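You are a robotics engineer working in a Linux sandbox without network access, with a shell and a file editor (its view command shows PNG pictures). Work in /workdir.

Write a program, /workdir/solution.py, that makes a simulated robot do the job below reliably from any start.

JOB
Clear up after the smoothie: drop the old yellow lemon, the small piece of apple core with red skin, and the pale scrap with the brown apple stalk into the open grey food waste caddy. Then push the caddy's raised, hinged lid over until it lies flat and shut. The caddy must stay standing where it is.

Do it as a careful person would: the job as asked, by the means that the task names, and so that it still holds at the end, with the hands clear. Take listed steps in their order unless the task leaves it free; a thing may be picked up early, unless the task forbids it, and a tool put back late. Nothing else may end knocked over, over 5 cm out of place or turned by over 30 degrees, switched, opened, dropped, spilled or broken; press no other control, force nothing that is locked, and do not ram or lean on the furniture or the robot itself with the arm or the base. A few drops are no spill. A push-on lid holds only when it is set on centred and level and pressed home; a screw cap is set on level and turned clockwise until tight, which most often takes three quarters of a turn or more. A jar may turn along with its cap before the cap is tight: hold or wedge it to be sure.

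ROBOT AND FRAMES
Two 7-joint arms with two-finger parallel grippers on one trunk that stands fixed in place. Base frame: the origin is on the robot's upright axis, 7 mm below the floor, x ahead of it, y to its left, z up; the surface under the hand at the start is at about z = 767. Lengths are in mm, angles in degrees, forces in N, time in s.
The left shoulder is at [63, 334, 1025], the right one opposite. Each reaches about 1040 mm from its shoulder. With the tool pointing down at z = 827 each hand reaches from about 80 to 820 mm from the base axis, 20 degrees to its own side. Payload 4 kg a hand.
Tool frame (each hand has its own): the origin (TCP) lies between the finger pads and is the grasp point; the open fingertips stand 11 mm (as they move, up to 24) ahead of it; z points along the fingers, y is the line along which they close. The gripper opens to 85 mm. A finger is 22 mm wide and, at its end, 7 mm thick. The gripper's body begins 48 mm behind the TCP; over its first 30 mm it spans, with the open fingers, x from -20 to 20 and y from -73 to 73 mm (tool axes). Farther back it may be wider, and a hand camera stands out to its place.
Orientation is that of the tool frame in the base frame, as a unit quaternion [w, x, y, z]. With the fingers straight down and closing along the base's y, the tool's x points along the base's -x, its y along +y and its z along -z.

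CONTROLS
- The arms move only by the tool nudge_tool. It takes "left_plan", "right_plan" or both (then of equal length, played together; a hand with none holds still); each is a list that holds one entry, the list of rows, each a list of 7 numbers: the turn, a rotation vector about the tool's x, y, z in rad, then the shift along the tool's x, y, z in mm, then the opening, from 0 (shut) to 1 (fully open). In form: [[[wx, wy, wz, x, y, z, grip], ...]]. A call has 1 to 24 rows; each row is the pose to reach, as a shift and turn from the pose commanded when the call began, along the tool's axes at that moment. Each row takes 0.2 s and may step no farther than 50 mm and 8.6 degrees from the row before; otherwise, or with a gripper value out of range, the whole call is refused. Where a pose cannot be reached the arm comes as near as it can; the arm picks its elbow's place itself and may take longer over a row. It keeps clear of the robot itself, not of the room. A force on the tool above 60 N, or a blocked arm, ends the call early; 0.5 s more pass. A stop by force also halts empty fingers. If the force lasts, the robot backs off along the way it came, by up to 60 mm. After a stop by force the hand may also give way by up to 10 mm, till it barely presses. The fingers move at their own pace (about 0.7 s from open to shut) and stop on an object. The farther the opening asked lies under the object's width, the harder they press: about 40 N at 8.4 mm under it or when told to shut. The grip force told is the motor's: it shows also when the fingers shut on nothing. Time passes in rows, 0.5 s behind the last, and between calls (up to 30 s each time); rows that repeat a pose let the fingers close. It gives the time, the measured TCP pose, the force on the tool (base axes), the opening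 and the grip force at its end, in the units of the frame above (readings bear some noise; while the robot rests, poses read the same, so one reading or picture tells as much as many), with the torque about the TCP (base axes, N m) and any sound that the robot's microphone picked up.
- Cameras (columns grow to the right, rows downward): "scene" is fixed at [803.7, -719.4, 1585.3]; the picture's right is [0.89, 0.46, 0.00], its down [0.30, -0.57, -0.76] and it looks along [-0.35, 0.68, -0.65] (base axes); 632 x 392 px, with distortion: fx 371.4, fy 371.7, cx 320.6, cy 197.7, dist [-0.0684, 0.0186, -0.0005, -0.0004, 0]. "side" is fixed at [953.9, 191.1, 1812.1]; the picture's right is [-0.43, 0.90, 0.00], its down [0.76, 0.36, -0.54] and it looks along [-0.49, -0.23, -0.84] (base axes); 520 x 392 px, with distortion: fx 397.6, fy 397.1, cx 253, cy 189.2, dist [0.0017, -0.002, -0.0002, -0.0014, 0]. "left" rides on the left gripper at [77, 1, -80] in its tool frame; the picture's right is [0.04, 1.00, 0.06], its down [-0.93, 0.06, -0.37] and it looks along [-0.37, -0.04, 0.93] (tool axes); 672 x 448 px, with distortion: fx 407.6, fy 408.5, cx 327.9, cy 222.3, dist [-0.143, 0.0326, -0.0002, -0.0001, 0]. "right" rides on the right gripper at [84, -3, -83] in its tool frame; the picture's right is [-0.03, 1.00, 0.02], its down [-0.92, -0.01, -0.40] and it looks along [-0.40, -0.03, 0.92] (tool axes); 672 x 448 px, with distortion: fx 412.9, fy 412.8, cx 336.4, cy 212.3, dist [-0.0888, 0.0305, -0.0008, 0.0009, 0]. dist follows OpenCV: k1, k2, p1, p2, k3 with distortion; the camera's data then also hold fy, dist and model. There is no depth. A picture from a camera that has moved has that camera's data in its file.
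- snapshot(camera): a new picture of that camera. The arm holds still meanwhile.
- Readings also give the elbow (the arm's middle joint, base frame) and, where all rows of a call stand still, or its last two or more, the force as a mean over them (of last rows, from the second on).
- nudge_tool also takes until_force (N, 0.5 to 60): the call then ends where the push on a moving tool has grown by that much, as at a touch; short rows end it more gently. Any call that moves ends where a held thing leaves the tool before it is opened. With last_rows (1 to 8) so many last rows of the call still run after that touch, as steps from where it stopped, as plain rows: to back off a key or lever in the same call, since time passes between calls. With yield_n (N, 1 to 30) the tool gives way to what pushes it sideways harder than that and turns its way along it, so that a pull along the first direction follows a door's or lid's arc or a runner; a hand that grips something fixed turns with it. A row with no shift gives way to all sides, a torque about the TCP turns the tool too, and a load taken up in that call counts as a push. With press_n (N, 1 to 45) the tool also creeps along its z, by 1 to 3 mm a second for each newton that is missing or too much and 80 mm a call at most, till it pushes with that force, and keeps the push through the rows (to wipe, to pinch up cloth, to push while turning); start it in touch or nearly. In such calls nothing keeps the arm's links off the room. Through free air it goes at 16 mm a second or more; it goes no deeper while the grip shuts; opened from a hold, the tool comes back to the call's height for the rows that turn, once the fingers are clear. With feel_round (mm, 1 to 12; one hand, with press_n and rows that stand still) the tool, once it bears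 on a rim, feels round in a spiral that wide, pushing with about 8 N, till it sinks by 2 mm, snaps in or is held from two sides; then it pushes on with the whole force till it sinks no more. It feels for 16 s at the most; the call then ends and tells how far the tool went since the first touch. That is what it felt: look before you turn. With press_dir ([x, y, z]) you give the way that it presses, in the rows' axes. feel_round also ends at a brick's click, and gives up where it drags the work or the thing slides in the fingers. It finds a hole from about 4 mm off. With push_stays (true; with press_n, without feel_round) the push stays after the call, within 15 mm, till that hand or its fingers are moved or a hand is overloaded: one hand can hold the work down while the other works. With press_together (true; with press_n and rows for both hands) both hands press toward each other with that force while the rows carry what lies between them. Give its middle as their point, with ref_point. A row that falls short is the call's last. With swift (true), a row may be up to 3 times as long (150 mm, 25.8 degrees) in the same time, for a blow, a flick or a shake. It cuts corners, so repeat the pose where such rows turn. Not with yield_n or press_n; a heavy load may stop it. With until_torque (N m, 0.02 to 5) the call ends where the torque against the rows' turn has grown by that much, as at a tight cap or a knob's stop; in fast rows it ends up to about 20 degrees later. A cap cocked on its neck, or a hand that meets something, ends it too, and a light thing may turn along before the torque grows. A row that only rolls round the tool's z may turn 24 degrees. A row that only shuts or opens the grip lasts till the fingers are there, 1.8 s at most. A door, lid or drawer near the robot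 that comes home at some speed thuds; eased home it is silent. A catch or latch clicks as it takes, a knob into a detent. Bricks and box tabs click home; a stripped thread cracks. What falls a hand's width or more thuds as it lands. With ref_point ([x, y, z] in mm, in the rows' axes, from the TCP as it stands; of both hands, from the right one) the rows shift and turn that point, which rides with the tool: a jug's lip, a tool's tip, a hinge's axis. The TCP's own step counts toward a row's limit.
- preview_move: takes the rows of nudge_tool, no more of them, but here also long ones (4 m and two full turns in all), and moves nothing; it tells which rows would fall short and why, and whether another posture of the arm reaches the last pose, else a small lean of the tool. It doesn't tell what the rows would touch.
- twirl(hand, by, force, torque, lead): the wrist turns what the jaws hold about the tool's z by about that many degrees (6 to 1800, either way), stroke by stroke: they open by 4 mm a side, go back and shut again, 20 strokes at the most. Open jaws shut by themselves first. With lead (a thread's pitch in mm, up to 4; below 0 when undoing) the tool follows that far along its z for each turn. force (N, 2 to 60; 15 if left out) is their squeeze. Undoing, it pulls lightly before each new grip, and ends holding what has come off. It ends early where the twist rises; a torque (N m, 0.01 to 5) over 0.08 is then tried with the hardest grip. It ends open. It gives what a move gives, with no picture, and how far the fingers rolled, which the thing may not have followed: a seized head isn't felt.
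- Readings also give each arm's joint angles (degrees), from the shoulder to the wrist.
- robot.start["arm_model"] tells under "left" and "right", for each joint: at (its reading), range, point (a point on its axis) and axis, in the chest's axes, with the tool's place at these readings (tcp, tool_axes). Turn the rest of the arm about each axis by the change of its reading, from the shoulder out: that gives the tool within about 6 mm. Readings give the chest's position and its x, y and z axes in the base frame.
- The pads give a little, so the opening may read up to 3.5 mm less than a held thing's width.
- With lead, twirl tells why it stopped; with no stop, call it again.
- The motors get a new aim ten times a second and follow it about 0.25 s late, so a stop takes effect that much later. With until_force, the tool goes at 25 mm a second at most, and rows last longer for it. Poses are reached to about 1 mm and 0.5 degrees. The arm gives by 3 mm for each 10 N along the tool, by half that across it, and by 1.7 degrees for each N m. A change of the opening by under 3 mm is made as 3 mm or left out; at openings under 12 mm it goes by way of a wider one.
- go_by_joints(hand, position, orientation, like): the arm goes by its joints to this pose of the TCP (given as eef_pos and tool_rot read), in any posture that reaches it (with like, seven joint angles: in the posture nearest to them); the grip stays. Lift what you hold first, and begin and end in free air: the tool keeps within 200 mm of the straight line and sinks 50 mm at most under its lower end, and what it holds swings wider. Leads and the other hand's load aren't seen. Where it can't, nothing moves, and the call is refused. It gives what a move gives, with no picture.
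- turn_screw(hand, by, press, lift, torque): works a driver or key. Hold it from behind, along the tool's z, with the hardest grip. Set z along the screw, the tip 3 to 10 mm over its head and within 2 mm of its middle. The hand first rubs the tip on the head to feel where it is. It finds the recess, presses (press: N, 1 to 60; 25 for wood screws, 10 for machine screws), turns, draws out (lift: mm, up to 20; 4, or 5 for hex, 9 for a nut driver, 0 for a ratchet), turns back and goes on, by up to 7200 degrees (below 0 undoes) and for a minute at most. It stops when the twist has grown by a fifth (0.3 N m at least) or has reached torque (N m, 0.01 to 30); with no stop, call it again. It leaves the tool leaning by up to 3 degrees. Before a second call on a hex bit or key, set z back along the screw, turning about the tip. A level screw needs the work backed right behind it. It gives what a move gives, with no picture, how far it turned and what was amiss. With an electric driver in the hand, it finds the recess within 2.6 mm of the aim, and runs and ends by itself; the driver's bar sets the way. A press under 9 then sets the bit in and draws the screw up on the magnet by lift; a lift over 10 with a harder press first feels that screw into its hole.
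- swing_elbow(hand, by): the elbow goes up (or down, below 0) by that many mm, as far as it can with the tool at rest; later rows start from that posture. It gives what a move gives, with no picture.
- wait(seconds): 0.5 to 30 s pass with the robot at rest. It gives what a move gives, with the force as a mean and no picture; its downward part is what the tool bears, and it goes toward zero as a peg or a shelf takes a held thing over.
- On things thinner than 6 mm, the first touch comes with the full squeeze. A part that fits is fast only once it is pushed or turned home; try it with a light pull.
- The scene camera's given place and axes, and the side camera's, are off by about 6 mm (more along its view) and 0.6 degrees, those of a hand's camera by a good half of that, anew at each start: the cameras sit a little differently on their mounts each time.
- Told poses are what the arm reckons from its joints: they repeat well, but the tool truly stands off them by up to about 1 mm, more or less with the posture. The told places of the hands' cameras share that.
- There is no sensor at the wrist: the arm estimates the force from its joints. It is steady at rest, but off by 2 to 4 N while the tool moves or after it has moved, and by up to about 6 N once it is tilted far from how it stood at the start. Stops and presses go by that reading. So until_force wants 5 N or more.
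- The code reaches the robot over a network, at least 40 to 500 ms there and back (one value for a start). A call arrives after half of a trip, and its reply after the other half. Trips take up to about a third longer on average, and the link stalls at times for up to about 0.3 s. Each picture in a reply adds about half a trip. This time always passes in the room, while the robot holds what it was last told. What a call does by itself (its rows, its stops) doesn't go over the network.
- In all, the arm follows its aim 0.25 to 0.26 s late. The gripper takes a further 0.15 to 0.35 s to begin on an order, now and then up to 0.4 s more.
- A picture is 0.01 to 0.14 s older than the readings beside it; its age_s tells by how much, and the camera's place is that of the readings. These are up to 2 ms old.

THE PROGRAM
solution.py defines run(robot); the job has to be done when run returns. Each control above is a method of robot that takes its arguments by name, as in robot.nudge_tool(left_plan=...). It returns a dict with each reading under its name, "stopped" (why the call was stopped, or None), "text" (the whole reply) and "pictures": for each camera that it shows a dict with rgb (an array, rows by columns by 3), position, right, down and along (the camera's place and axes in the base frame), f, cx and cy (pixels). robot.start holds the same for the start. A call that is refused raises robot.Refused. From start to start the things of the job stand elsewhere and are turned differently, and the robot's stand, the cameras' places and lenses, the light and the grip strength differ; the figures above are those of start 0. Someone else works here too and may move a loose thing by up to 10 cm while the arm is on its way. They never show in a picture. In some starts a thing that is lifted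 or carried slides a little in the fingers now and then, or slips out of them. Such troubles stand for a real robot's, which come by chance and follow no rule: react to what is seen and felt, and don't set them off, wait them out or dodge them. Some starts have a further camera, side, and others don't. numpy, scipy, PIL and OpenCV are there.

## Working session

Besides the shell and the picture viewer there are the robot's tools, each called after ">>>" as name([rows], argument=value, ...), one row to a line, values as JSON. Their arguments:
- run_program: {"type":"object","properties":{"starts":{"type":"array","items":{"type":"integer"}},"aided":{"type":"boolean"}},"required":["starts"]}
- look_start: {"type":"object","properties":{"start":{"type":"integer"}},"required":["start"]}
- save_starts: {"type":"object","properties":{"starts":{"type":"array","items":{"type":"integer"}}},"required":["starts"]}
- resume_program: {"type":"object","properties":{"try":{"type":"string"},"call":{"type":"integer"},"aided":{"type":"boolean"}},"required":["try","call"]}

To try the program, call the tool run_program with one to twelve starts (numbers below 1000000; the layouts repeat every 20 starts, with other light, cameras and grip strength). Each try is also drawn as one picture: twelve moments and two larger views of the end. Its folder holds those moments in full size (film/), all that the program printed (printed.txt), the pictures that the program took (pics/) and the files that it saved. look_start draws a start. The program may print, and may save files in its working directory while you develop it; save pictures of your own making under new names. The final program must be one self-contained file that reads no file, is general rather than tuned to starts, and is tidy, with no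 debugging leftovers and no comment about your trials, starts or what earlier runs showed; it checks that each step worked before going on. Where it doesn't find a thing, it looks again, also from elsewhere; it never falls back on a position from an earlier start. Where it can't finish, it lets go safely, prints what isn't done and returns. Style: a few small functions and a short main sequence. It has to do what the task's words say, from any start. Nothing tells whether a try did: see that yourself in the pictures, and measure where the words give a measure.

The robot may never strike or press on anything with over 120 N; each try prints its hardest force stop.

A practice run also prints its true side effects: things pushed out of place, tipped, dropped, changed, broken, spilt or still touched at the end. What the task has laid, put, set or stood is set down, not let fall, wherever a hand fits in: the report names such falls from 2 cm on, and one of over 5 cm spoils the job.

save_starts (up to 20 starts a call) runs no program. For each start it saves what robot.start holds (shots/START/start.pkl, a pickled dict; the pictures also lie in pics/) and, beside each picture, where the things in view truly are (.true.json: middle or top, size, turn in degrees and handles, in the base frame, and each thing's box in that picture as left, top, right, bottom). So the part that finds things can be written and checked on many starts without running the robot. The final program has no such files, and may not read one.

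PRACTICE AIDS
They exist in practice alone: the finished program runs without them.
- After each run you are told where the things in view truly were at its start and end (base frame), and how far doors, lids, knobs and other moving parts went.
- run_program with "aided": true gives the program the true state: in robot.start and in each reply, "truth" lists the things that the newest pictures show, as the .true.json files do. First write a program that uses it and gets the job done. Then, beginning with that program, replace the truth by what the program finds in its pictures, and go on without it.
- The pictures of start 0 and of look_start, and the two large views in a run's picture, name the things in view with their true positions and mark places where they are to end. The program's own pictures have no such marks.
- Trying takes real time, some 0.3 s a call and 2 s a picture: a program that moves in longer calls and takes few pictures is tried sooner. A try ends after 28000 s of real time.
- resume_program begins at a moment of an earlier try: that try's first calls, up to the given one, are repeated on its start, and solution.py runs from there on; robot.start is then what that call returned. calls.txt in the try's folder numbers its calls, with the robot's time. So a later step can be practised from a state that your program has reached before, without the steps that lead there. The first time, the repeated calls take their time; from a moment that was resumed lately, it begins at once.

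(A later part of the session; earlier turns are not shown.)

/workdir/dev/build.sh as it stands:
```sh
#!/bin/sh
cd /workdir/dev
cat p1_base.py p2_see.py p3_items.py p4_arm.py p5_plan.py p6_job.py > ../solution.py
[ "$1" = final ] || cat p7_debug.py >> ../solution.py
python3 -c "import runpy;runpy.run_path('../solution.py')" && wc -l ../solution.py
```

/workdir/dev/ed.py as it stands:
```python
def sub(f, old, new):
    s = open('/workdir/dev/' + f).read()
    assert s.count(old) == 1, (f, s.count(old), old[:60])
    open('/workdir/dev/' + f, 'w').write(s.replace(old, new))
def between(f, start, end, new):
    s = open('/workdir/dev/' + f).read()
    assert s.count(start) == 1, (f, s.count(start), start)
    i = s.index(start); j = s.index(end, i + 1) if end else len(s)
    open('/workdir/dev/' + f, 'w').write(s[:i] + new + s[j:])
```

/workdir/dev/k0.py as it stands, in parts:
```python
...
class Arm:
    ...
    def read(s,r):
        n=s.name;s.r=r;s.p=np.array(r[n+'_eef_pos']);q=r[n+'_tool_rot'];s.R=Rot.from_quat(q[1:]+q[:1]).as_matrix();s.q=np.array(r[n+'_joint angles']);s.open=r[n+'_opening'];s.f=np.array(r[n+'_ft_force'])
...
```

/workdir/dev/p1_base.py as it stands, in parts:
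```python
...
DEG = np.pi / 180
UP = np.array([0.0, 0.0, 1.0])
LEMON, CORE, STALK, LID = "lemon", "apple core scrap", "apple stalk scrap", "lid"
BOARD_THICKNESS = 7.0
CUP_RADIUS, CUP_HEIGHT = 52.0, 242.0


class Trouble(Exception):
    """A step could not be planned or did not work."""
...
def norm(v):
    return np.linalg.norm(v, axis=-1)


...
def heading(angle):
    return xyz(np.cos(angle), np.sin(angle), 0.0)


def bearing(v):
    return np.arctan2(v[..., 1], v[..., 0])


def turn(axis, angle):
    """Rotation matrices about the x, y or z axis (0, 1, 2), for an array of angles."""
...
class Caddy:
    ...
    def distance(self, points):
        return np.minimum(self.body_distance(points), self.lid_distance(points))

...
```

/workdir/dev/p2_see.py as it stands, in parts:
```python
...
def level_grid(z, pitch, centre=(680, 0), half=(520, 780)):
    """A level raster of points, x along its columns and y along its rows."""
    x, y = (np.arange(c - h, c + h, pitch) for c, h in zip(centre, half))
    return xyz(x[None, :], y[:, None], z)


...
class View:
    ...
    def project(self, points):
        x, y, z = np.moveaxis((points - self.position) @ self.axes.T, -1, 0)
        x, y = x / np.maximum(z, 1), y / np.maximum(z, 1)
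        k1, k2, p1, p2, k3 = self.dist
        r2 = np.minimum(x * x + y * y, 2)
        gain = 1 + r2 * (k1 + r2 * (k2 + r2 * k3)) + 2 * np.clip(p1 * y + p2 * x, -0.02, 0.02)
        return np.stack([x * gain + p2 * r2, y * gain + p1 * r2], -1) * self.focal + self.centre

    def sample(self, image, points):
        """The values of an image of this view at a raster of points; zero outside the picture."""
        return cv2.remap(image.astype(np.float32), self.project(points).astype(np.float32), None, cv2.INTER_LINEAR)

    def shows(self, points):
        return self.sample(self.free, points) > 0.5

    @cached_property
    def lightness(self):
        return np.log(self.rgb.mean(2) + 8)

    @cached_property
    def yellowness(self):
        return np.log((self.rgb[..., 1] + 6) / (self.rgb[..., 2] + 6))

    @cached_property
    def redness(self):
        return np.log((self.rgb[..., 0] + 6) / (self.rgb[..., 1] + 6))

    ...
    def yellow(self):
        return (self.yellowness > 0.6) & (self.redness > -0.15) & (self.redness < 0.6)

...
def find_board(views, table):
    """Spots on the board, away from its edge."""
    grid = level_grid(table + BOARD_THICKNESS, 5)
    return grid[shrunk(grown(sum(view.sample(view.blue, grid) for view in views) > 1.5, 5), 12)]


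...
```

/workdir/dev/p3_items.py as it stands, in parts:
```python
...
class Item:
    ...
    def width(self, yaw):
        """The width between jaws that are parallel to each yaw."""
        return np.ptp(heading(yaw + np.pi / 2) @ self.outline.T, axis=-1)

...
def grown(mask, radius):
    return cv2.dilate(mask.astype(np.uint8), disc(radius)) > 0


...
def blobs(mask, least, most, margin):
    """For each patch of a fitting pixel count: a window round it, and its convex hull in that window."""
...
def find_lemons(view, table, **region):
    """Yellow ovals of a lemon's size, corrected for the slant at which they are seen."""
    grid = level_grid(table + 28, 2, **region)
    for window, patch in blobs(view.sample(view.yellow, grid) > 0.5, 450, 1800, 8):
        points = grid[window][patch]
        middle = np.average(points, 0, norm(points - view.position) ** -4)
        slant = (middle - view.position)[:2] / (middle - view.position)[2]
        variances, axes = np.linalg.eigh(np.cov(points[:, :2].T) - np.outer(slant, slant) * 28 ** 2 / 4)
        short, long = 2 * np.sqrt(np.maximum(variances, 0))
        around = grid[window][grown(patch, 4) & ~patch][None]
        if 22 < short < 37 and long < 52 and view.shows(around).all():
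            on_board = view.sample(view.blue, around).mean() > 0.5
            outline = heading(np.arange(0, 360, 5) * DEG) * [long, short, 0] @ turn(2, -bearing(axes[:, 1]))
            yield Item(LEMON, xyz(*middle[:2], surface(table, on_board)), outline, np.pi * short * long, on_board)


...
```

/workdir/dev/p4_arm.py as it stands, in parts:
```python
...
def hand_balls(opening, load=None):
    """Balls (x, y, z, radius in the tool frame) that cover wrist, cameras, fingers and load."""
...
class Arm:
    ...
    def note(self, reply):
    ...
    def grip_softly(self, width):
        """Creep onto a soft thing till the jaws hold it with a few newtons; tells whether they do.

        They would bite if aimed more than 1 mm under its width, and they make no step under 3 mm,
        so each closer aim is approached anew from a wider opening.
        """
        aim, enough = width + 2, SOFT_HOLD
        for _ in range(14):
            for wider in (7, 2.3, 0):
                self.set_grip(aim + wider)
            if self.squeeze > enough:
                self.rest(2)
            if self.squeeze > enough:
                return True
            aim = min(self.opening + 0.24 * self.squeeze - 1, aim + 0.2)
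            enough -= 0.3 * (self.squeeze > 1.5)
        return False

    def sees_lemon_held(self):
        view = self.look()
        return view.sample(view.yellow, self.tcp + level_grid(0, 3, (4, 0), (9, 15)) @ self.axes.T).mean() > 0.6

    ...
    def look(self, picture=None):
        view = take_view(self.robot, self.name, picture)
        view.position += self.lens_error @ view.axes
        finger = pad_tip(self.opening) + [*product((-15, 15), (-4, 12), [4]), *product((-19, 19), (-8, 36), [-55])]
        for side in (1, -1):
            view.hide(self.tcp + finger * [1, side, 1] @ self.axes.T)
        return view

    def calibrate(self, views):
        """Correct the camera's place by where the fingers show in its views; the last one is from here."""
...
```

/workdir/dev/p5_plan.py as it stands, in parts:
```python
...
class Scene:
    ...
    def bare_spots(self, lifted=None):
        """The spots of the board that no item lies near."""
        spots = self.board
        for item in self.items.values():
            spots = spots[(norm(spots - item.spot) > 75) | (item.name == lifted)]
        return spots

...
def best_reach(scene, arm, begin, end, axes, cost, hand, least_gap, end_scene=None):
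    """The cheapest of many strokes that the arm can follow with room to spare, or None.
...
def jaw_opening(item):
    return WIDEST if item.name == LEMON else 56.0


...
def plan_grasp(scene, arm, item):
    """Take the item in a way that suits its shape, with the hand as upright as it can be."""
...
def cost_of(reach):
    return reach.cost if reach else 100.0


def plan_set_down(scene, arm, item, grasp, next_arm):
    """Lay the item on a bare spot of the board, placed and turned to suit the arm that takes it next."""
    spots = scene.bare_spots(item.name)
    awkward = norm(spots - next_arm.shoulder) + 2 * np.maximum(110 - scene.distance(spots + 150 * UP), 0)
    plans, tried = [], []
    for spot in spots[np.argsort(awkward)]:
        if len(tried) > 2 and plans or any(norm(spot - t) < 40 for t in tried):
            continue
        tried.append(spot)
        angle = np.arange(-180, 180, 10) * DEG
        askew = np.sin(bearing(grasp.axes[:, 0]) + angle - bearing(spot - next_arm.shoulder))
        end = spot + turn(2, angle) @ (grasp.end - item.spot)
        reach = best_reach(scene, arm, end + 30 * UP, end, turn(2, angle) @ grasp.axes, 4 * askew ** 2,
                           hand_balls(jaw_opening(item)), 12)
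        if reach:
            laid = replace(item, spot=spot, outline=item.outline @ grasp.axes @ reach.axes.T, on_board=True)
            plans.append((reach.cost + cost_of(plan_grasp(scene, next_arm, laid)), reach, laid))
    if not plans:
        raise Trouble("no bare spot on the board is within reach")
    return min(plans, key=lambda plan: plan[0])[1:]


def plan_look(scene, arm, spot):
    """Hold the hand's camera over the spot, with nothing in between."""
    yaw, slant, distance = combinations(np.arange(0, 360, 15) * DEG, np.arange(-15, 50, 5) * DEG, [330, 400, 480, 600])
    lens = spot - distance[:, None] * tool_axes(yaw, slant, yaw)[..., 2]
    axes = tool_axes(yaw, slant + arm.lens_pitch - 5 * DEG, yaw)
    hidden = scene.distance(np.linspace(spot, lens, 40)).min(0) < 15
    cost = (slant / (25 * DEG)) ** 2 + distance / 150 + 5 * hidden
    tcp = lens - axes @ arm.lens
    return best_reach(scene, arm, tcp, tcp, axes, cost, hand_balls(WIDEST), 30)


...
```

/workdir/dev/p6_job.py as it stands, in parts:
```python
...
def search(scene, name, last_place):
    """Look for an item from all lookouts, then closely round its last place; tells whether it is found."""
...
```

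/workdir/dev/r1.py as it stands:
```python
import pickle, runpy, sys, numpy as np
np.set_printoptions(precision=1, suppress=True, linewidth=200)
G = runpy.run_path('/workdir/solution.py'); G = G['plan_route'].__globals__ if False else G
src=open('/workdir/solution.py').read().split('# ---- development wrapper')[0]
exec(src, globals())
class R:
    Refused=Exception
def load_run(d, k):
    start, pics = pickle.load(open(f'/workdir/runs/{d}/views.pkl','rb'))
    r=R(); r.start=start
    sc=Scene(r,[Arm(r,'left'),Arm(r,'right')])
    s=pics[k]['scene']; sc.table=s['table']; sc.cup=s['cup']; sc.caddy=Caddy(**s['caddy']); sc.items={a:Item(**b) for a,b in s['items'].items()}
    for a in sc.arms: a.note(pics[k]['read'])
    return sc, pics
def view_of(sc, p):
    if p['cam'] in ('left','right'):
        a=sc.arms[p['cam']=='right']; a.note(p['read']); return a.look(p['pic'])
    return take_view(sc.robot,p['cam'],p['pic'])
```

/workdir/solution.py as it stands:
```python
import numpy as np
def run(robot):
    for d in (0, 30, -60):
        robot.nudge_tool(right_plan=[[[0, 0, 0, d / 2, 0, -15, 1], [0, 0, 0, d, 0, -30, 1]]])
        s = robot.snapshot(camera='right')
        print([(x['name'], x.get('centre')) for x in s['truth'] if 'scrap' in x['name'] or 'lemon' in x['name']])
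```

```bash
cd /workdir/dev && ./build.sh && cat > r5.py <<'E'
exec(open('r1.py').read())
tiles=[]
for d in sys.argv[1:]:
    sc,pics=load_run(d,9); v=view_of(sc,pics[9]); c=v.project(sc.items[LEMON].spot+28*UP).astype(int)
    im=np.asarray(pics[9]['pic']['rgb']).copy(); im=(255*(im/255.)**.7).astype(np.uint8)
    cs,_=cv2.findContours(v.yellow.astype(np.uint8),cv2.RETR_LIST,cv2.CHAIN_APPROX_NONE); cv2.drawContours(im,cs,-1,(0,0,255),1)
    im=np.pad(im,((150,150),(150,150),(0,0))); tiles.append(im[c[1]+20:c[1]+280,c[0]+20:c[0]+280])
cv2.imwrite('a.png',np.hstack(tiles)[...,::-1])
E
python3 r5.py 039_start231 034_start211 034_start205 039_start234
```

```text
1353 ../solution.py
```

View /workdir/dev/a.png

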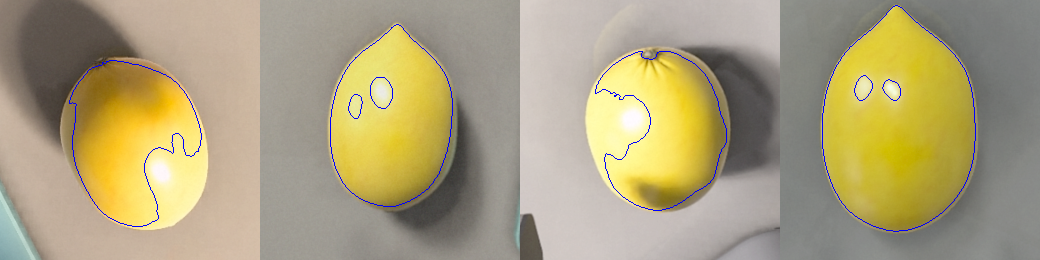

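```bash
cd /workdir/dev && python3 - <<'E'
from ed import *
sub('p2_see.py', """    @cached_property
    def yellow(self):
        return (self.yellowness > 0.6) & (self.redness > -0.15) & (self.redness < 0.6)
""", """    def yellow(self, least=0.6):
        return (self.yellowness > least) & (self.redness > -0.15) & (self.redness < 0.6)
""")
sub('p4_arm.py', "view.sample(view.yellow, ", "view.sample(view.yellow(), ")
sub('p3_items.py', """    for window, patch in blobs(view.sample(view.yellow, grid) > 0.5, 450, 1800, 8):
""", """    deep, pale = view.sample(view.yellow(), grid), view.sample(view.yellow(PALE_YELLOW), grid)
    for window, patch in blobs((pale > 0.5) & grown(deep > 0.5, 10), 450, 1900, 8):
""")
sub('p3_items.py', "if 22 < short < 37 and long < 52 and view.shows(around).all():", "if 22 < short < 38 and long < 53 and deep[window][patch].mean() > 0.3 and view.shows(around).all():")
sub('p1_base.py', "BOARD_THICKNESS = 7.0\n", "BOARD_THICKNESS = 7.0\nPALE_YELLOW = 0.3\n")
E
./build.sh; cat > r6.py <<'E'
exec(open('r1.py').read())
import glob,os,re,common
from multiprocessing import Pool
def one(d):
    global PALE_YELLOW
    L=open(d+'/log.txt').read().split('\n'); d=os.path.basename(d)
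    k=[k for k,l in enumerate(L) if 'grip_softly' in l][0]
    while 'grip_softly' in L[k]: k+=1
    o=float(re.search(r' o (\S+)',L[k-1]).group(1))
    sc,pics=load_run(d,9); tr=np.array(common.gt(int(d[-3:]))[1]['lemon']['centre'][:2])
    for a in sc.arms:
        a.note(sc.robot.start); vs=[a.look(sc.robot.start['pictures'][a.name])]+[view_of(sc,p) for p in pics[:6] if p['cam']==a.name]; a.calibrate(vs)
    V=[view_of(sc,p) for p in pics[:10]]; out=[]
    for PALE_YELLOW in (0.6,0.4,0.3,0.22):
        it=list(find_lemons(V[9],sc.table,centre=tr,half=(200,200)))
        al=[norm(i.spot[:2]-tr) for v in V[:7] for i in find_lemons(v,sc.table)]
        out.append((it[0].width(it[0].axis)-o if it else 99, (it[0].spot[:2]-tr)@heading(it[0].axis+np.pi/2)[:2] if it else 99,norm(it[0].spot[:2]-tr) if it else 99, sum(a<25 for a in al), sum(a>=25 for a in al)))
    return d,out
with Pool(2) as p: R=p.map(one,sorted(glob.glob('/workdir/runs/03[23459]_start*')))
A=np.array([r[1] for r in R])
for j in range(4):
    print('w',np.percentile(A[:,j,0],[0,5,50,95,100]),'across',np.percentile(abs(A[:,j,1]),[50,95,100]),'pos',np.percentile(A[:,j,2],[50,95,100]),'seen',A[:,j,3].sum(),A[:,j,3].min(),'false',A[:,j,4].sum())
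E
time python3 r6.py
```

```text
1354 ../solution.py
w [-4.  -0.5  1.8  3.5  6.3] across [0.7 1.7 2.7] pos [3.9 8.7 9.4] seen 248.0 1.0 false 2.0
w [-1.3  1.7  2.9  4.5  7.1] across [0.6 1.7 2.1] pos [4.4 8.7 9.2] seen 250.0 1.0 false 2.0
w [-0.4  2.1  3.7  5.2  8. ] across [0.6 1.7 2. ] pos [4.5 8.7 9.6] seen 246.0 1.0 false 2.0
w [-0.1  2.4  4.2  6.1  8.5] across [0.5 1.7 2.2] pos [ 4.9  8.5 10. ] seen 241.0 1.0 false 2.0
real	1m19.622s
user	2m9.986s
sys	0m20.253s
```

```bash
cd /workdir/dev && python3 - <<'E'
from ed import *
sub('p1_base.py', "PALE_YELLOW = 0.3\n", "DEEP_YELLOW, PALE_YELLOW = 0.6, 0.35\n")
sub('p2_see.py', "def yellow(self, least=0.6):", "def yellow(self, least):")
sub('p4_arm.py', """        return view.sample(view.yellow(), self.tcp + level_grid(0, 3, (4, 0), (9, 15)) @ self.axes.T).mean() > 0.6
""", """        between_jaws = self.tcp + level_grid(0, 3, (4, 0), (9, 15)) @ self.axes.T
        return view.sample(view.yellow(PALE_YELLOW), between_jaws).mean() > 0.5
""")
sub('p3_items.py', "deep, pale = view.sample(view.yellow(), grid), view.sample(view.yellow(PALE_YELLOW), grid)", "deep, pale = (view.sample(view.yellow(least), grid) > 0.5 for least in (DEEP_YELLOW, PALE_YELLOW))")
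sub('p3_items.py', "(pale > 0.5) & grown(deep > 0.5, 10)", "pale & grown(deep, 10)")
sub('p4_arm.py', "for _ in range(14):", "for _ in range(18):")
between('p5_plan.py', "def plan_set_down(", "def plan_look(", '''def handy_spots(scene, arm, lifted):
    """Bare spots of the board, well apart, beginning with those that this arm reaches best."""
    spots = scene.bare_spots(lifted)
    awkward = norm(spots - arm.shoulder) + 2 * np.maximum(110 - scene.distance(spots + 150 * UP), 0)
    spots = spots[np.argsort(awkward)]
    while len(spots):
        yield spots[0]
        spots = spots[norm(spots - spots[0]) > 40]


def plan_set_down(scene, arm, item, grasp, next_arm):
    """Lay the item on a bare spot of the board, placed and turned to suit the arm that takes it next."""
    turns = turn(2, np.arange(-180, 180, 10) * DEG)
    axes, plans = turns @ grasp.axes, []
    for count, spot in enumerate(handy_spots(scene, next_arm, item.name)):
        if count > 2 and plans:
            break
        end = spot + turns @ (grasp.end - item.spot)
        askew = np.sin(bearing(axes[..., 0]) - bearing(spot - next_arm.shoulder)) ** 2
        for cost in (askew, 1 - askew):
            if reach := best_reach(scene, arm, end + 30 * UP, end, axes, 4 * cost, hand_balls(jaw_opening(item)), 12):
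                laid = replace(item, spot=spot, outline=item.outline @ grasp.axes @ reach.axes.T, on_board=True)
                plans.append((reach.cost + cost_of(plan_grasp(scene, next_arm, laid)), reach, laid))
    if not plans:
        raise Trouble("no bare spot on the board is within reach")
    return min(plans, key=lambda plan: plan[0])[1:]


''')
E
./build.sh; cat > r7.py <<'E'
exec(open('r1.py').read())
import time
for d,name in (('034_start204',CORE),('034_start210',CORE),('035_start215',CORE),('035_start218',CORE),('035_start215',STALK),('034_start206',STALK),('034_start203',CORE),('035_start212',LEMON)):
    sc,pics=load_run(d,8); sc.board=find_board([view_of(sc,p) for p in pics[:7]],sc.table)
    for a in sc.arms: a.joints=a.lookouts[-1]
    l,r=sc.arms; g=plan_grasp(sc,l,sc.items[name]); l.joints=g.joints; t=time.time()
    re,laid=plan_set_down(sc,l,sc.items[name],g,r); t=time.time()-t; n=plan_grasp(sc,r,laid)
    print(d,name,'%.1fs'%t,laid.spot,'%.1f'%re.cost,'dq',abs(re.joints-g.joints).max()//DEG,'next %.1f tilt %d w %.0f'%(n.cost,np.arccos(-n.axes[2,2]*.9999)/DEG,laid.width(bearing(n.axes[:,0]))))
E
python3 r7.py
```

```text
1361 ../solution.py
034_start204 apple core scrap 0.8s [615.  295.  774.1] 0.1 dq 40.0 next 2.3 tilt 24 w 28
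034_start210 apple core scrap 0.7s [660.  110.  772.2] 0.3 dq 98.0 next 0.4 tilt 9 w 21
035_start215 apple core scrap 0.6s [710.  190.  773.2] 0.1 dq 26.0 next 2.2 tilt 24 w 34
035_start218 apple core scrap 0.7s [690.   45.  767.8] 0.3 dq 88.0 next 0.3 tilt 9 w 24
035_start215 apple stalk scrap 0.7s [710.  190.  773.2] 0.4 dq 156.0 next 0.8 tilt 24 w 14
034_start206 apple stalk scrap 0.6s [815.  -10.  758.1] 0.2 dq 38.0 next 0.7 tilt 24 w 11
034_start203 apple core scrap 0.7s [660.  125.  757.7] 0.2 dq 75.0 next 0.4 tilt 9 w 26
035_start212 lemon 0.9s [650.    5.  775.2] 0.1 dq 28.0 next 0.2 tilt 0 w 59
```

```bash
cd /workdir/dev && ./build.sh final && wc -l ../solution.py && awk 'length>120' ../solution.py | head; sed -n 1,450p ../solution.py
```

```text
1310 ../solution.py
1310 ../solution.py
"""Drop the lemon and the two apple scraps into the food waste caddy, then push its lid shut.

Lengths are in mm and angles in radians, in the robot's base frame.
"""
from contextlib import suppress
from dataclasses import dataclass, field, replace
from functools import cached_property, partial
from itertools import product

import cv2
import numpy as np
from scipy.spatial.transform import Rotation

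DEG = np.pi / 180
UP = np.array([0.0, 0.0, 1.0])
LEMON, CORE, STALK, LID = "lemon", "apple core scrap", "apple stalk scrap", "lid"
BOARD_THICKNESS = 7.0
DEEP_YELLOW, PALE_YELLOW = 0.6, 0.35
CUP_RADIUS, CUP_HEIGHT = 52.0, 242.0


class Trouble(Exception):
    """A step could not be planned or did not work."""


class Blocked(Trouble):
    """The hand met something on its way into the caddy."""


class Lost(Trouble):
    """An item is gone from the place where it lay or was held."""

    def __init__(self, message, place):
        super().__init__(message)
        self.place = place


# ---------------------------------------------------------------- geometry

def norm(v):
    return np.linalg.norm(v, axis=-1)


def unit(v):
    return v / np.maximum(norm(v), 1e-9)[..., None]


def xyz(x, y, z):
    return np.stack(np.broadcast_arrays(x, y, z), -1).astype(float)


def heading(angle):
    return xyz(np.cos(angle), np.sin(angle), 0.0)


def bearing(v):
    return np.arctan2(v[..., 1], v[..., 0])


def turn(axis, angle):
    """Rotation matrices about the x, y or z axis (0, 1, 2), for an array of angles."""
    i, j = (axis + 1) % 3, (axis + 2) % 3
    m = np.zeros(np.shape(angle) + (3, 3))
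    m[..., axis, axis] = 1
    m[..., i, i] = m[..., j, j] = np.cos(angle)
    m[..., j, i] = np.sin(angle)
    m[..., i, j] = -m[..., j, i]
    return m


def tool_axes(yaw, tilt, toward):
    """Tool pointing down, its camera on the side `yaw`, then its tip tilted toward a bearing."""
    return turn(2, toward) @ turn(1, -tilt) @ turn(2, yaw - toward) * [1, -1, -1]


def combinations(*values):
    """One flat array for each list of values, which together run through all combinations."""
    return [a.ravel() for a in np.meshgrid(*values, indexing="ij")]


def corner_distance(a, b):
    """Signed distance to the region where two perpendicular signed distances are negative."""
    return np.hypot(np.maximum(a, 0), np.maximum(b, 0)) + np.minimum(np.maximum(a, b), 0)


def rounded_distance(x, y, half_x, half_y, radius):
    return corner_distance(abs(x) - half_x + radius, abs(y) - half_y + radius) - radius


def rounded_outline(half_x, half_y, radius, count):
    """Evenly spread short strokes along a rounded rectangle: x and y, each count by 2."""
    quarter = np.arange(4).repeat(8)
    angle = (quarter + np.tile(np.linspace(0, 1, 8), 4)) * np.pi / 2
    centres = np.sign(heading((quarter + 0.5) * np.pi / 2)) * [half_x - radius, half_y - radius, 0]
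    line = np.resize(centres + radius * heading(angle), (33, 3))
    along = np.r_[0, np.cumsum(norm(np.diff(line, axis=0)))]
    at = np.arange(count)[:, None] * along[-1] / count + [0, 1]
    return np.interp(at, along, line[:, 0]), np.interp(at, along, line[:, 1])


@dataclass
class Caddy:
    """The caddy's pose and size. In its own frame x points to the hinge and z up from its foot."""
    foot: np.ndarray
    yaw: float
    scale: float
    lid: float = 85 * DEG

    HALF_X, HALF_Y, HEIGHT, LID_LENGTH = 94.5, 107.5, 187.0, 190.0

    def to_base(self, local):
        return self.foot + self.scale * np.asarray(local) @ turn(2, self.yaw).T

    def to_local(self, points):
        return (points - self.foot) @ turn(2, self.yaw) / self.scale

    @property
    def mouth(self):
        return self.to_base([0, 0, self.HEIGHT])

    @classmethod
    def on_lid(cls, angle, along, across, off):
        """The local point that lies `along` the lid from the hinge and `off` it on the outside."""
        cos, sin = np.cos(angle), np.sin(angle)
        return xyz(cls.HALF_X - along * cos + off * sin, across, cls.HEIGHT + 1.5 + along * sin + off * cos)

    @classmethod
    def lid_strokes(cls, angle):
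        x, y = rounded_outline(95, 109, 36, 40)
        return cls.on_lid(angle, x + 95, y, 6)[x[:, 0] > -70]

    def strokes(self):
        """Short local strokes along the edges that show in pictures: rim, handle and lid."""
        outer = xyz(*rounded_outline(self.HALF_X, self.HALF_Y, 35, 32), self.HEIGHT - 2)
        inner = xyz(*rounded_outline(self.HALF_X - 9, self.HALF_Y - 9, 27, 32), self.HEIGHT)
        x, y = np.concatenate([rounded_outline(123 + side, 117 + side, 12, 32) for side in (-3.5, 3.5)], 1)
        handle = xyz(x, y, 159 - 0.07 * x)[x[:, 0] > 0]
        return np.concatenate([outer, inner, handle, self.lid_strokes(self.lid)])

    def body_distance(self, points):
        x, y, z = np.moveaxis(self.to_local(points), -1, 0)
        taper = 0.1 * (self.HEIGHT - np.clip(z, 0, self.HEIGHT))
        wall = rounded_distance(x, y, self.HALF_X - 5 - taper, self.HALF_Y - 5 - taper, 30)
        bail = np.hypot(rounded_distance(x, y, 123, 117, 12), np.minimum(x, 0))
        return self.scale * np.minimum(corner_distance(abs(wall) - 5, z - self.HEIGHT),
                                       np.hypot(bail, z - 155) - 9)

    def lid_distance(self, points):
        x, y, z = np.moveaxis(self.to_local(points) - self.on_lid(0, 0, 0, 0), -1, 0)
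        cos, sin = np.cos(self.lid), np.sin(self.lid)
        along, off = z * sin - x * cos, x * sin + z * cos
        outline = np.minimum(rounded_distance(along - 95, y, 96, 110, 35),
                             rounded_distance(along - 190, y, 11, 32, 3))
        return self.scale * corner_distance(outline, abs(off - 5) - 7)

    def distance(self, points):
        return np.minimum(self.body_distance(points), self.lid_distance(points))

    def holds(self, point):
        x, y, _ = self.to_local(point)
        return abs(x) < self.HALF_X and abs(y) < self.HALF_Y


def cup_distance(cup_foot, points):
    """Signed distance to the tall blender cup, which narrows toward its foot."""
    x, y, z = np.moveaxis(points - cup_foot, -1, 0)
    radius = CUP_RADIUS * np.clip(0.7 + 0.4 * z / CUP_HEIGHT, 0, 1)
    return corner_distance(np.hypot(x, y) - radius, z - CUP_HEIGHT)


# ---------------------------------------------------------------- pictures

def blur(image, sigma):
    return cv2.GaussianBlur(image.astype(np.float32), (0, 0), sigma)


def edge_field(image):
    """Edge strength (0 to 1) times the cosine and sine of twice the edge's direction."""
    d_row, d_col = np.gradient(image)
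    square = d_row ** 2 + d_col ** 2
    return np.dstack([d_row ** 2 - d_col ** 2, -2 * d_row * d_col]) / (square + 0.02 ** 2)[..., None]


def doubled(direction):
    d = unit(direction)
    return np.stack([d[..., 0] ** 2 - d[..., 1] ** 2, 2 * d[..., 0] * d[..., 1]], -1)


def level_grid(z, pitch, centre=(680, 0), half=(520, 780)):
    """A level raster of points, x along its columns and y along its rows."""
    x, y = (np.arange(c - h, c + h, pitch) for c, h in zip(centre, half))
    return xyz(x[None, :], y[:, None], z)


def colour_cast(picture):
    """The tint of the picture's brighter half, which is mostly the table."""
    colours = np.asarray(picture["rgb"], float).reshape(-1, 3) + 1
    grey = colours.mean(1, keepdims=True)
    return np.median((colours / grey)[grey[:, 0] >= np.median(grey)], 0)


class View:
    """One picture with its camera's data."""

    def __init__(self, camera, picture, cast):
        self.on_hand = camera in ("left", "right")
        self.rgb = blur(np.asarray(picture["rgb"]) / cast, 0.8)
        self.position = np.array(picture["position"], float)
        self.axes = np.array([picture[k] for k in ("right", "down", "along")], float)
        self.focal = np.array([picture["f"], picture.get("fy", picture["f"])])
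        self.centre = np.array([picture["cx"], picture["cy"]])
        self.dist = picture.get("dist", np.zeros(5))
        self.free = np.pad(np.ones(np.subtract(self.rgb.shape[:2], 4), np.uint8), 2)

    def hide(self, corners):
        """Leave out the part of the picture that a solid with these corners covers."""
        cv2.fillConvexPoly(self.free, cv2.convexHull(self.project(corners).astype(np.int32)), 0)

    def project(self, points):
        x, y, z = np.moveaxis((points - self.position) @ self.axes.T, -1, 0)
        x, y = x / np.maximum(z, 1), y / np.maximum(z, 1)
        k1, k2, p1, p2, k3 = self.dist
        r2 = np.minimum(x * x + y * y, 2)
        gain = 1 + r2 * (k1 + r2 * (k2 + r2 * k3)) + 2 * np.clip(p1 * y + p2 * x, -0.02, 0.02)
        return np.stack([x * gain + p2 * r2, y * gain + p1 * r2], -1) * self.focal + self.centre

    def sample(self, image, points):
        """The values of an image of this view at a raster of points; zero outside the picture."""
        return cv2.remap(image.astype(np.float32), self.project(points).astype(np.float32), None, cv2.INTER_LINEAR)

    def shows(self, points):
        return self.sample(self.free, points) > 0.5

    @cached_property
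    def lightness(self):
        return np.log(self.rgb.mean(2) + 8)

    @cached_property
    def yellowness(self):
        return np.log((self.rgb[..., 1] + 6) / (self.rgb[..., 2] + 6))

    @cached_property
    def redness(self):
        return np.log((self.rgb[..., 0] + 6) / (self.rgb[..., 1] + 6))

    @cached_property
    def blue(self):
        return (self.redness < -0.2) & (self.redness + self.yellowness < -0.28)

    def yellow(self, least):
        return (self.yellowness > least) & (self.redness > -0.15) & (self.redness < 0.6)

    @cached_property
    def edges(self):
        """The edge field, blurred from coarse to fine."""
        sharp = edge_field(self.lightness)
        return [blur(sharp, sigma) * sigma for sigma in ((6, 3, 1.5) if self.on_hand else (5, 3, 3))]


# ---------------------------------------------------------------- finding the table, the cup and the caddy

def find_table(views):
    """The table's height, from the level at which the blue board's outline agrees between views."""
    def agreement(z):
        grid = level_grid(z, 3)
        slopes = np.array([np.gradient(blur(v.sample(v.blue, grid), 1.5)) * (blur(v.shows(grid), 3) > 0.99)[None]
                           for v in views])
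        return (slopes.sum(0) ** 2).sum() / max((slopes ** 2).sum(), 1e-6)

    coarse = max(np.arange(710, 830, 8), key=agreement)
    fine = max(coarse + np.arange(-6, 7, 1.5), key=agreement)
    if agreement(fine) < 1.2:
        raise Trouble("the board is not seen from two places")
    return fine - BOARD_THICKNESS / 2


def find_board(views, table):
    """Spots on the board, away from its edge."""
    grid = level_grid(table + BOARD_THICKNESS, 5)
    return grid[shrunk(grown(sum(view.sample(view.blue, grid) for view in views) > 1.5, 5), 12)]


def in_sight(view, points, distance):
    """Which points are not hidden from the view by the solid with this distance function."""
    towards = unit(view.position - points)[..., None, :]
    return distance(points[..., None, :] + towards * np.arange(20, 460, 5)[:, None]).min(-1) > 0


def edge_match(view, strokes, level):
    """How well each stroke (any by count by 2 by 3) lies along an edge of the picture."""
    pixels = view.project(strokes).astype(np.float32)
    found = cv2.remap(view.edges[level], np.ascontiguousarray(pixels[..., 0, :]), None, cv2.INTER_LINEAR)
    return (found * doubled(pixels[..., 1, :] - pixels[..., 0, :])).sum(-1) * (1.0 if view.on_hand else 0.4)


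def find_cup(views, table):
    """The foot of the blender cup: an upright column of red fruit under a round rim."""
    levels = [blur(sum(v.sample(v.redness > 0.3, level_grid(table + h, 4)) for v in views), 5)
              for h in range(40, 161, 30)]
    rough = level_grid(table, 4).reshape(-1, 3)[np.prod(levels, 0).argmax()]
    feet = level_grid(table, 2, rough[:2], (24, 24)).reshape(-1, 3)
    rim = xyz(*rounded_outline(47, 47, 46.9, 40), CUP_HEIGHT - 3)
    return feet[sum(edge_match(v, feet[:, None, None] + rim, 1).sum(1) for v in views).argmax()]


def strokes_in_sight(view, caddy):
    strokes = caddy.strokes()
    return strokes[in_sight(view, caddy.to_base(strokes[:, 0]), caddy.distance)]


def refine_caddy(views, caddy, level, rounds=5, resize=True):
    """Shift, turn and scale the caddy onto the pictures' edges; gives the score and the caddy."""
    seen = [strokes_in_sight(view, caddy) for view in views]
    best = np.r_[caddy.foot, caddy.yaw, caddy.scale]
    spread = np.array([9, 9, 0, 4 * DEG, 0.025 * resize]) / 2 ** level
    random = np.random.default_rng(level)
    for _ in range(rounds):
        tries = best + spread * random.normal(size=(70, 5))
        tries[:, 4] = np.clip(tries[:, 4], 0.85, 1.15)
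        shape = (turn(2, -tries[:, 3]) * tries[:, 4, None, None])[:, None]
        score = sum(edge_match(v, s @ shape + tries[:, None, None, :3], level).sum(1) for v, s in zip(views, seen))
        best = tries[np.argsort(score)[-5:]].mean(0)
        spread = spread * 0.75
    return score.max(), replace(caddy, foot=best[:3], yaw=best[3], scale=best[4])


def rim_candidates(views, table, count=5):
    """Caddies at the places where the views agree on a rounded rectangle at the rim's height."""
    found = []
    for scale in (0.93, 1.0, 1.07):
        grid = level_grid(table + scale * Caddy.HEIGHT, 4)
        edges = blur(sum(edge_field(v.sample(v.lightness, grid) / 2) * (blur(v.shows(grid), 1) > 0.99)[..., None]
                         for v in views), 1.5)
        rim = xyz(*rounded_outline(Caddy.HALF_X - 5, Caddy.HALF_Y - 5, 31, 80), 0) * scale / 4
        for yaw in np.arange(0, 180, 6) * DEG:
            strokes = (rim @ turn(2, -yaw))[..., :2]
            column, row = np.round(strokes[:, 0] + 40).astype(int).T
            kernel = np.zeros((81, 81, 2), np.float32)
            kernel[row, column] = doubled(strokes[:, 1] - strokes[:, 0])
            score = sum(cv2.filter2D(edges[..., i], -1, kernel[..., i]) for i in range(2))
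            peaks = (score == cv2.dilate(score, np.ones((15, 15)))) & (score > 0.6 * score.max())
            found += [(s, Caddy(xyz(x, y, table), yaw, scale)) for s, (x, y, _) in zip(score[peaks], grid[peaks])]
    kept = []
    for _, caddy in sorted(found, key=lambda f: -f[0]):
        if len(kept) < count and all(norm(caddy.foot - k.foot) > 25 for k in kept):
            kept.append(caddy)
    return [replace(c, yaw=c.yaw + k * np.pi / 2) for c in kept for k in range(4)]


def fit_caddy(views, guesses, resize=True):
    """The best of several guesses, each refined from coarse to fine, with its score."""
    for level, keep in enumerate((4, 2, 1)):
        fits = sorted((refine_caddy(views, g, level, 3 + 2 * level, resize) for g in guesses), key=lambda f: -f[0])
        guesses = [caddy for _, caddy in fits[:keep]]
    return fits[0]


def find_lid(from_above, from_aside, caddy):
    """The lid's angle: zero if an evenly shaded face covers the mouth, else where its outline shows best."""
    def score(angle):
        strokes = caddy.to_base(caddy.lid_strokes(angle))[None]
        return sum(edge_match(view, strokes, 1).sum() for view in (from_above, *from_aside))

    mouth = caddy.to_base(level_grid(Caddy.HEIGHT + 8, 5, (0, 0), (65, 75)))
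    shades = from_above.sample(from_above.lightness, mouth)[from_above.shows(mouth)]
    if shades.size > 100 and np.ptp(np.percentile(shades, [5, 95])) < 0.55:
        return 0.0
    return max(np.arange(15, 110, 2.5) * DEG, key=score)


# ---------------------------------------------------------------- finding the lemon and the scraps

@dataclass
class Item:
    """A thing to throw away: the spot on which it lies, and its outline relative to that spot."""
    name: str
    spot: np.ndarray
    outline: np.ndarray
    area: float
    on_board: bool
    alone: bool = True

    def middle(self, yaw):
        """How far, toward each yaw, the middle between the outline's two ends lies from the spot."""
        along = heading(yaw) @ self.outline.T
        return (along.min(-1) + along.max(-1)) / 2

    def width(self, yaw):
        """The width between jaws that are parallel to each yaw."""
        return np.ptp(heading(yaw + np.pi / 2) @ self.outline.T, axis=-1)

    @property
    def axis(self):
        """The yaw of the jaws between which the item is narrowest."""
        yaws = np.arange(0, 180, 2) * DEG
        weights = np.exp(-self.width(yaws) / 0.5)
        return np.angle((weights * np.exp(2j * yaws)).sum()) / 2


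def disc(radius):
    return cv2.getStructuringElement(cv2.MORPH_ELLIPSE, (2 * int(radius) + 1,) * 2)


def grown(mask, radius):
    return cv2.dilate(mask.astype(np.uint8), disc(radius)) > 0


def shrunk(mask, radius):
    return ~grown(~mask, radius)


def blobs(mask, least, most, margin):
    """For each patch of a fitting pixel count: a window round it, and its convex hull in that window."""
    _, labels, stats, _ = cv2.connectedComponentsWithStats(mask.astype(np.uint8))
    for label, (left, top, width, height, count) in enumerate(stats):
        if label and least <= count <= most:
            window = np.s_[max(top - margin, 0):top + height + margin, max(left - margin, 0):left + width + margin]
            patch = (labels[window] == label).astype(np.uint8)
            yield window, cv2.fillConvexPoly(patch, cv2.convexHull(cv2.findNonZero(patch)), 1) > 0


def surface(table, on_board):
    return table + BOARD_THICKNESS * on_board


def find_lemons(view, table, **region):
    """Yellow ovals of a lemon's size, corrected for the slant at which they are seen."""
    grid = level_grid(table + 28, 2, **region)
    deep, pale = (view.sample(view.yellow(least), grid) > 0.5 for least in (DEEP_YELLOW, PALE_YELLOW))
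    for window, patch in blobs(pale & grown(deep, 10), 450, 1900, 8):
        points = grid[window][patch]
        middle = np.average(points, 0, norm(points - view.position) ** -4)
        slant = (middle - view.position)[:2] / (middle - view.position)[2]
        variances, axes = np.linalg.eigh(np.cov(points[:, :2].T) - np.outer(slant, slant) * 28 ** 2 / 4)
        short, long = 2 * np.sqrt(np.maximum(variances, 0))
        around = grid[window][grown(patch, 4) & ~patch][None]
        if 22 < short < 38 and long < 53 and deep[window][patch].mean() > 0.3 and view.shows(around).all():
            on_board = view.sample(view.blue, around).mean() > 0.5
            outline = heading(np.arange(0, 360, 5) * DEG) * [long, short, 0] @ turn(2, -bearing(axes[:, 1]))
            yield Item(LEMON, xyz(*middle[:2], surface(table, on_board)), outline, np.pi * short * long, on_board)


def background(image, size):
    return cv2.medianBlur(np.clip(image * 100 + 128.5, 0, 255).astype(np.uint8), size) / 100 - 1.28


def find_scraps(view, table, **region):
    """Small patches of pale flesh and red skin on the board or the table."""
    grid = level_grid(table + BOARD_THICKNESS + 4, 1, **region)
    yellowness, redness, blue, bright = (view.sample(image, grid) for image in (
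```

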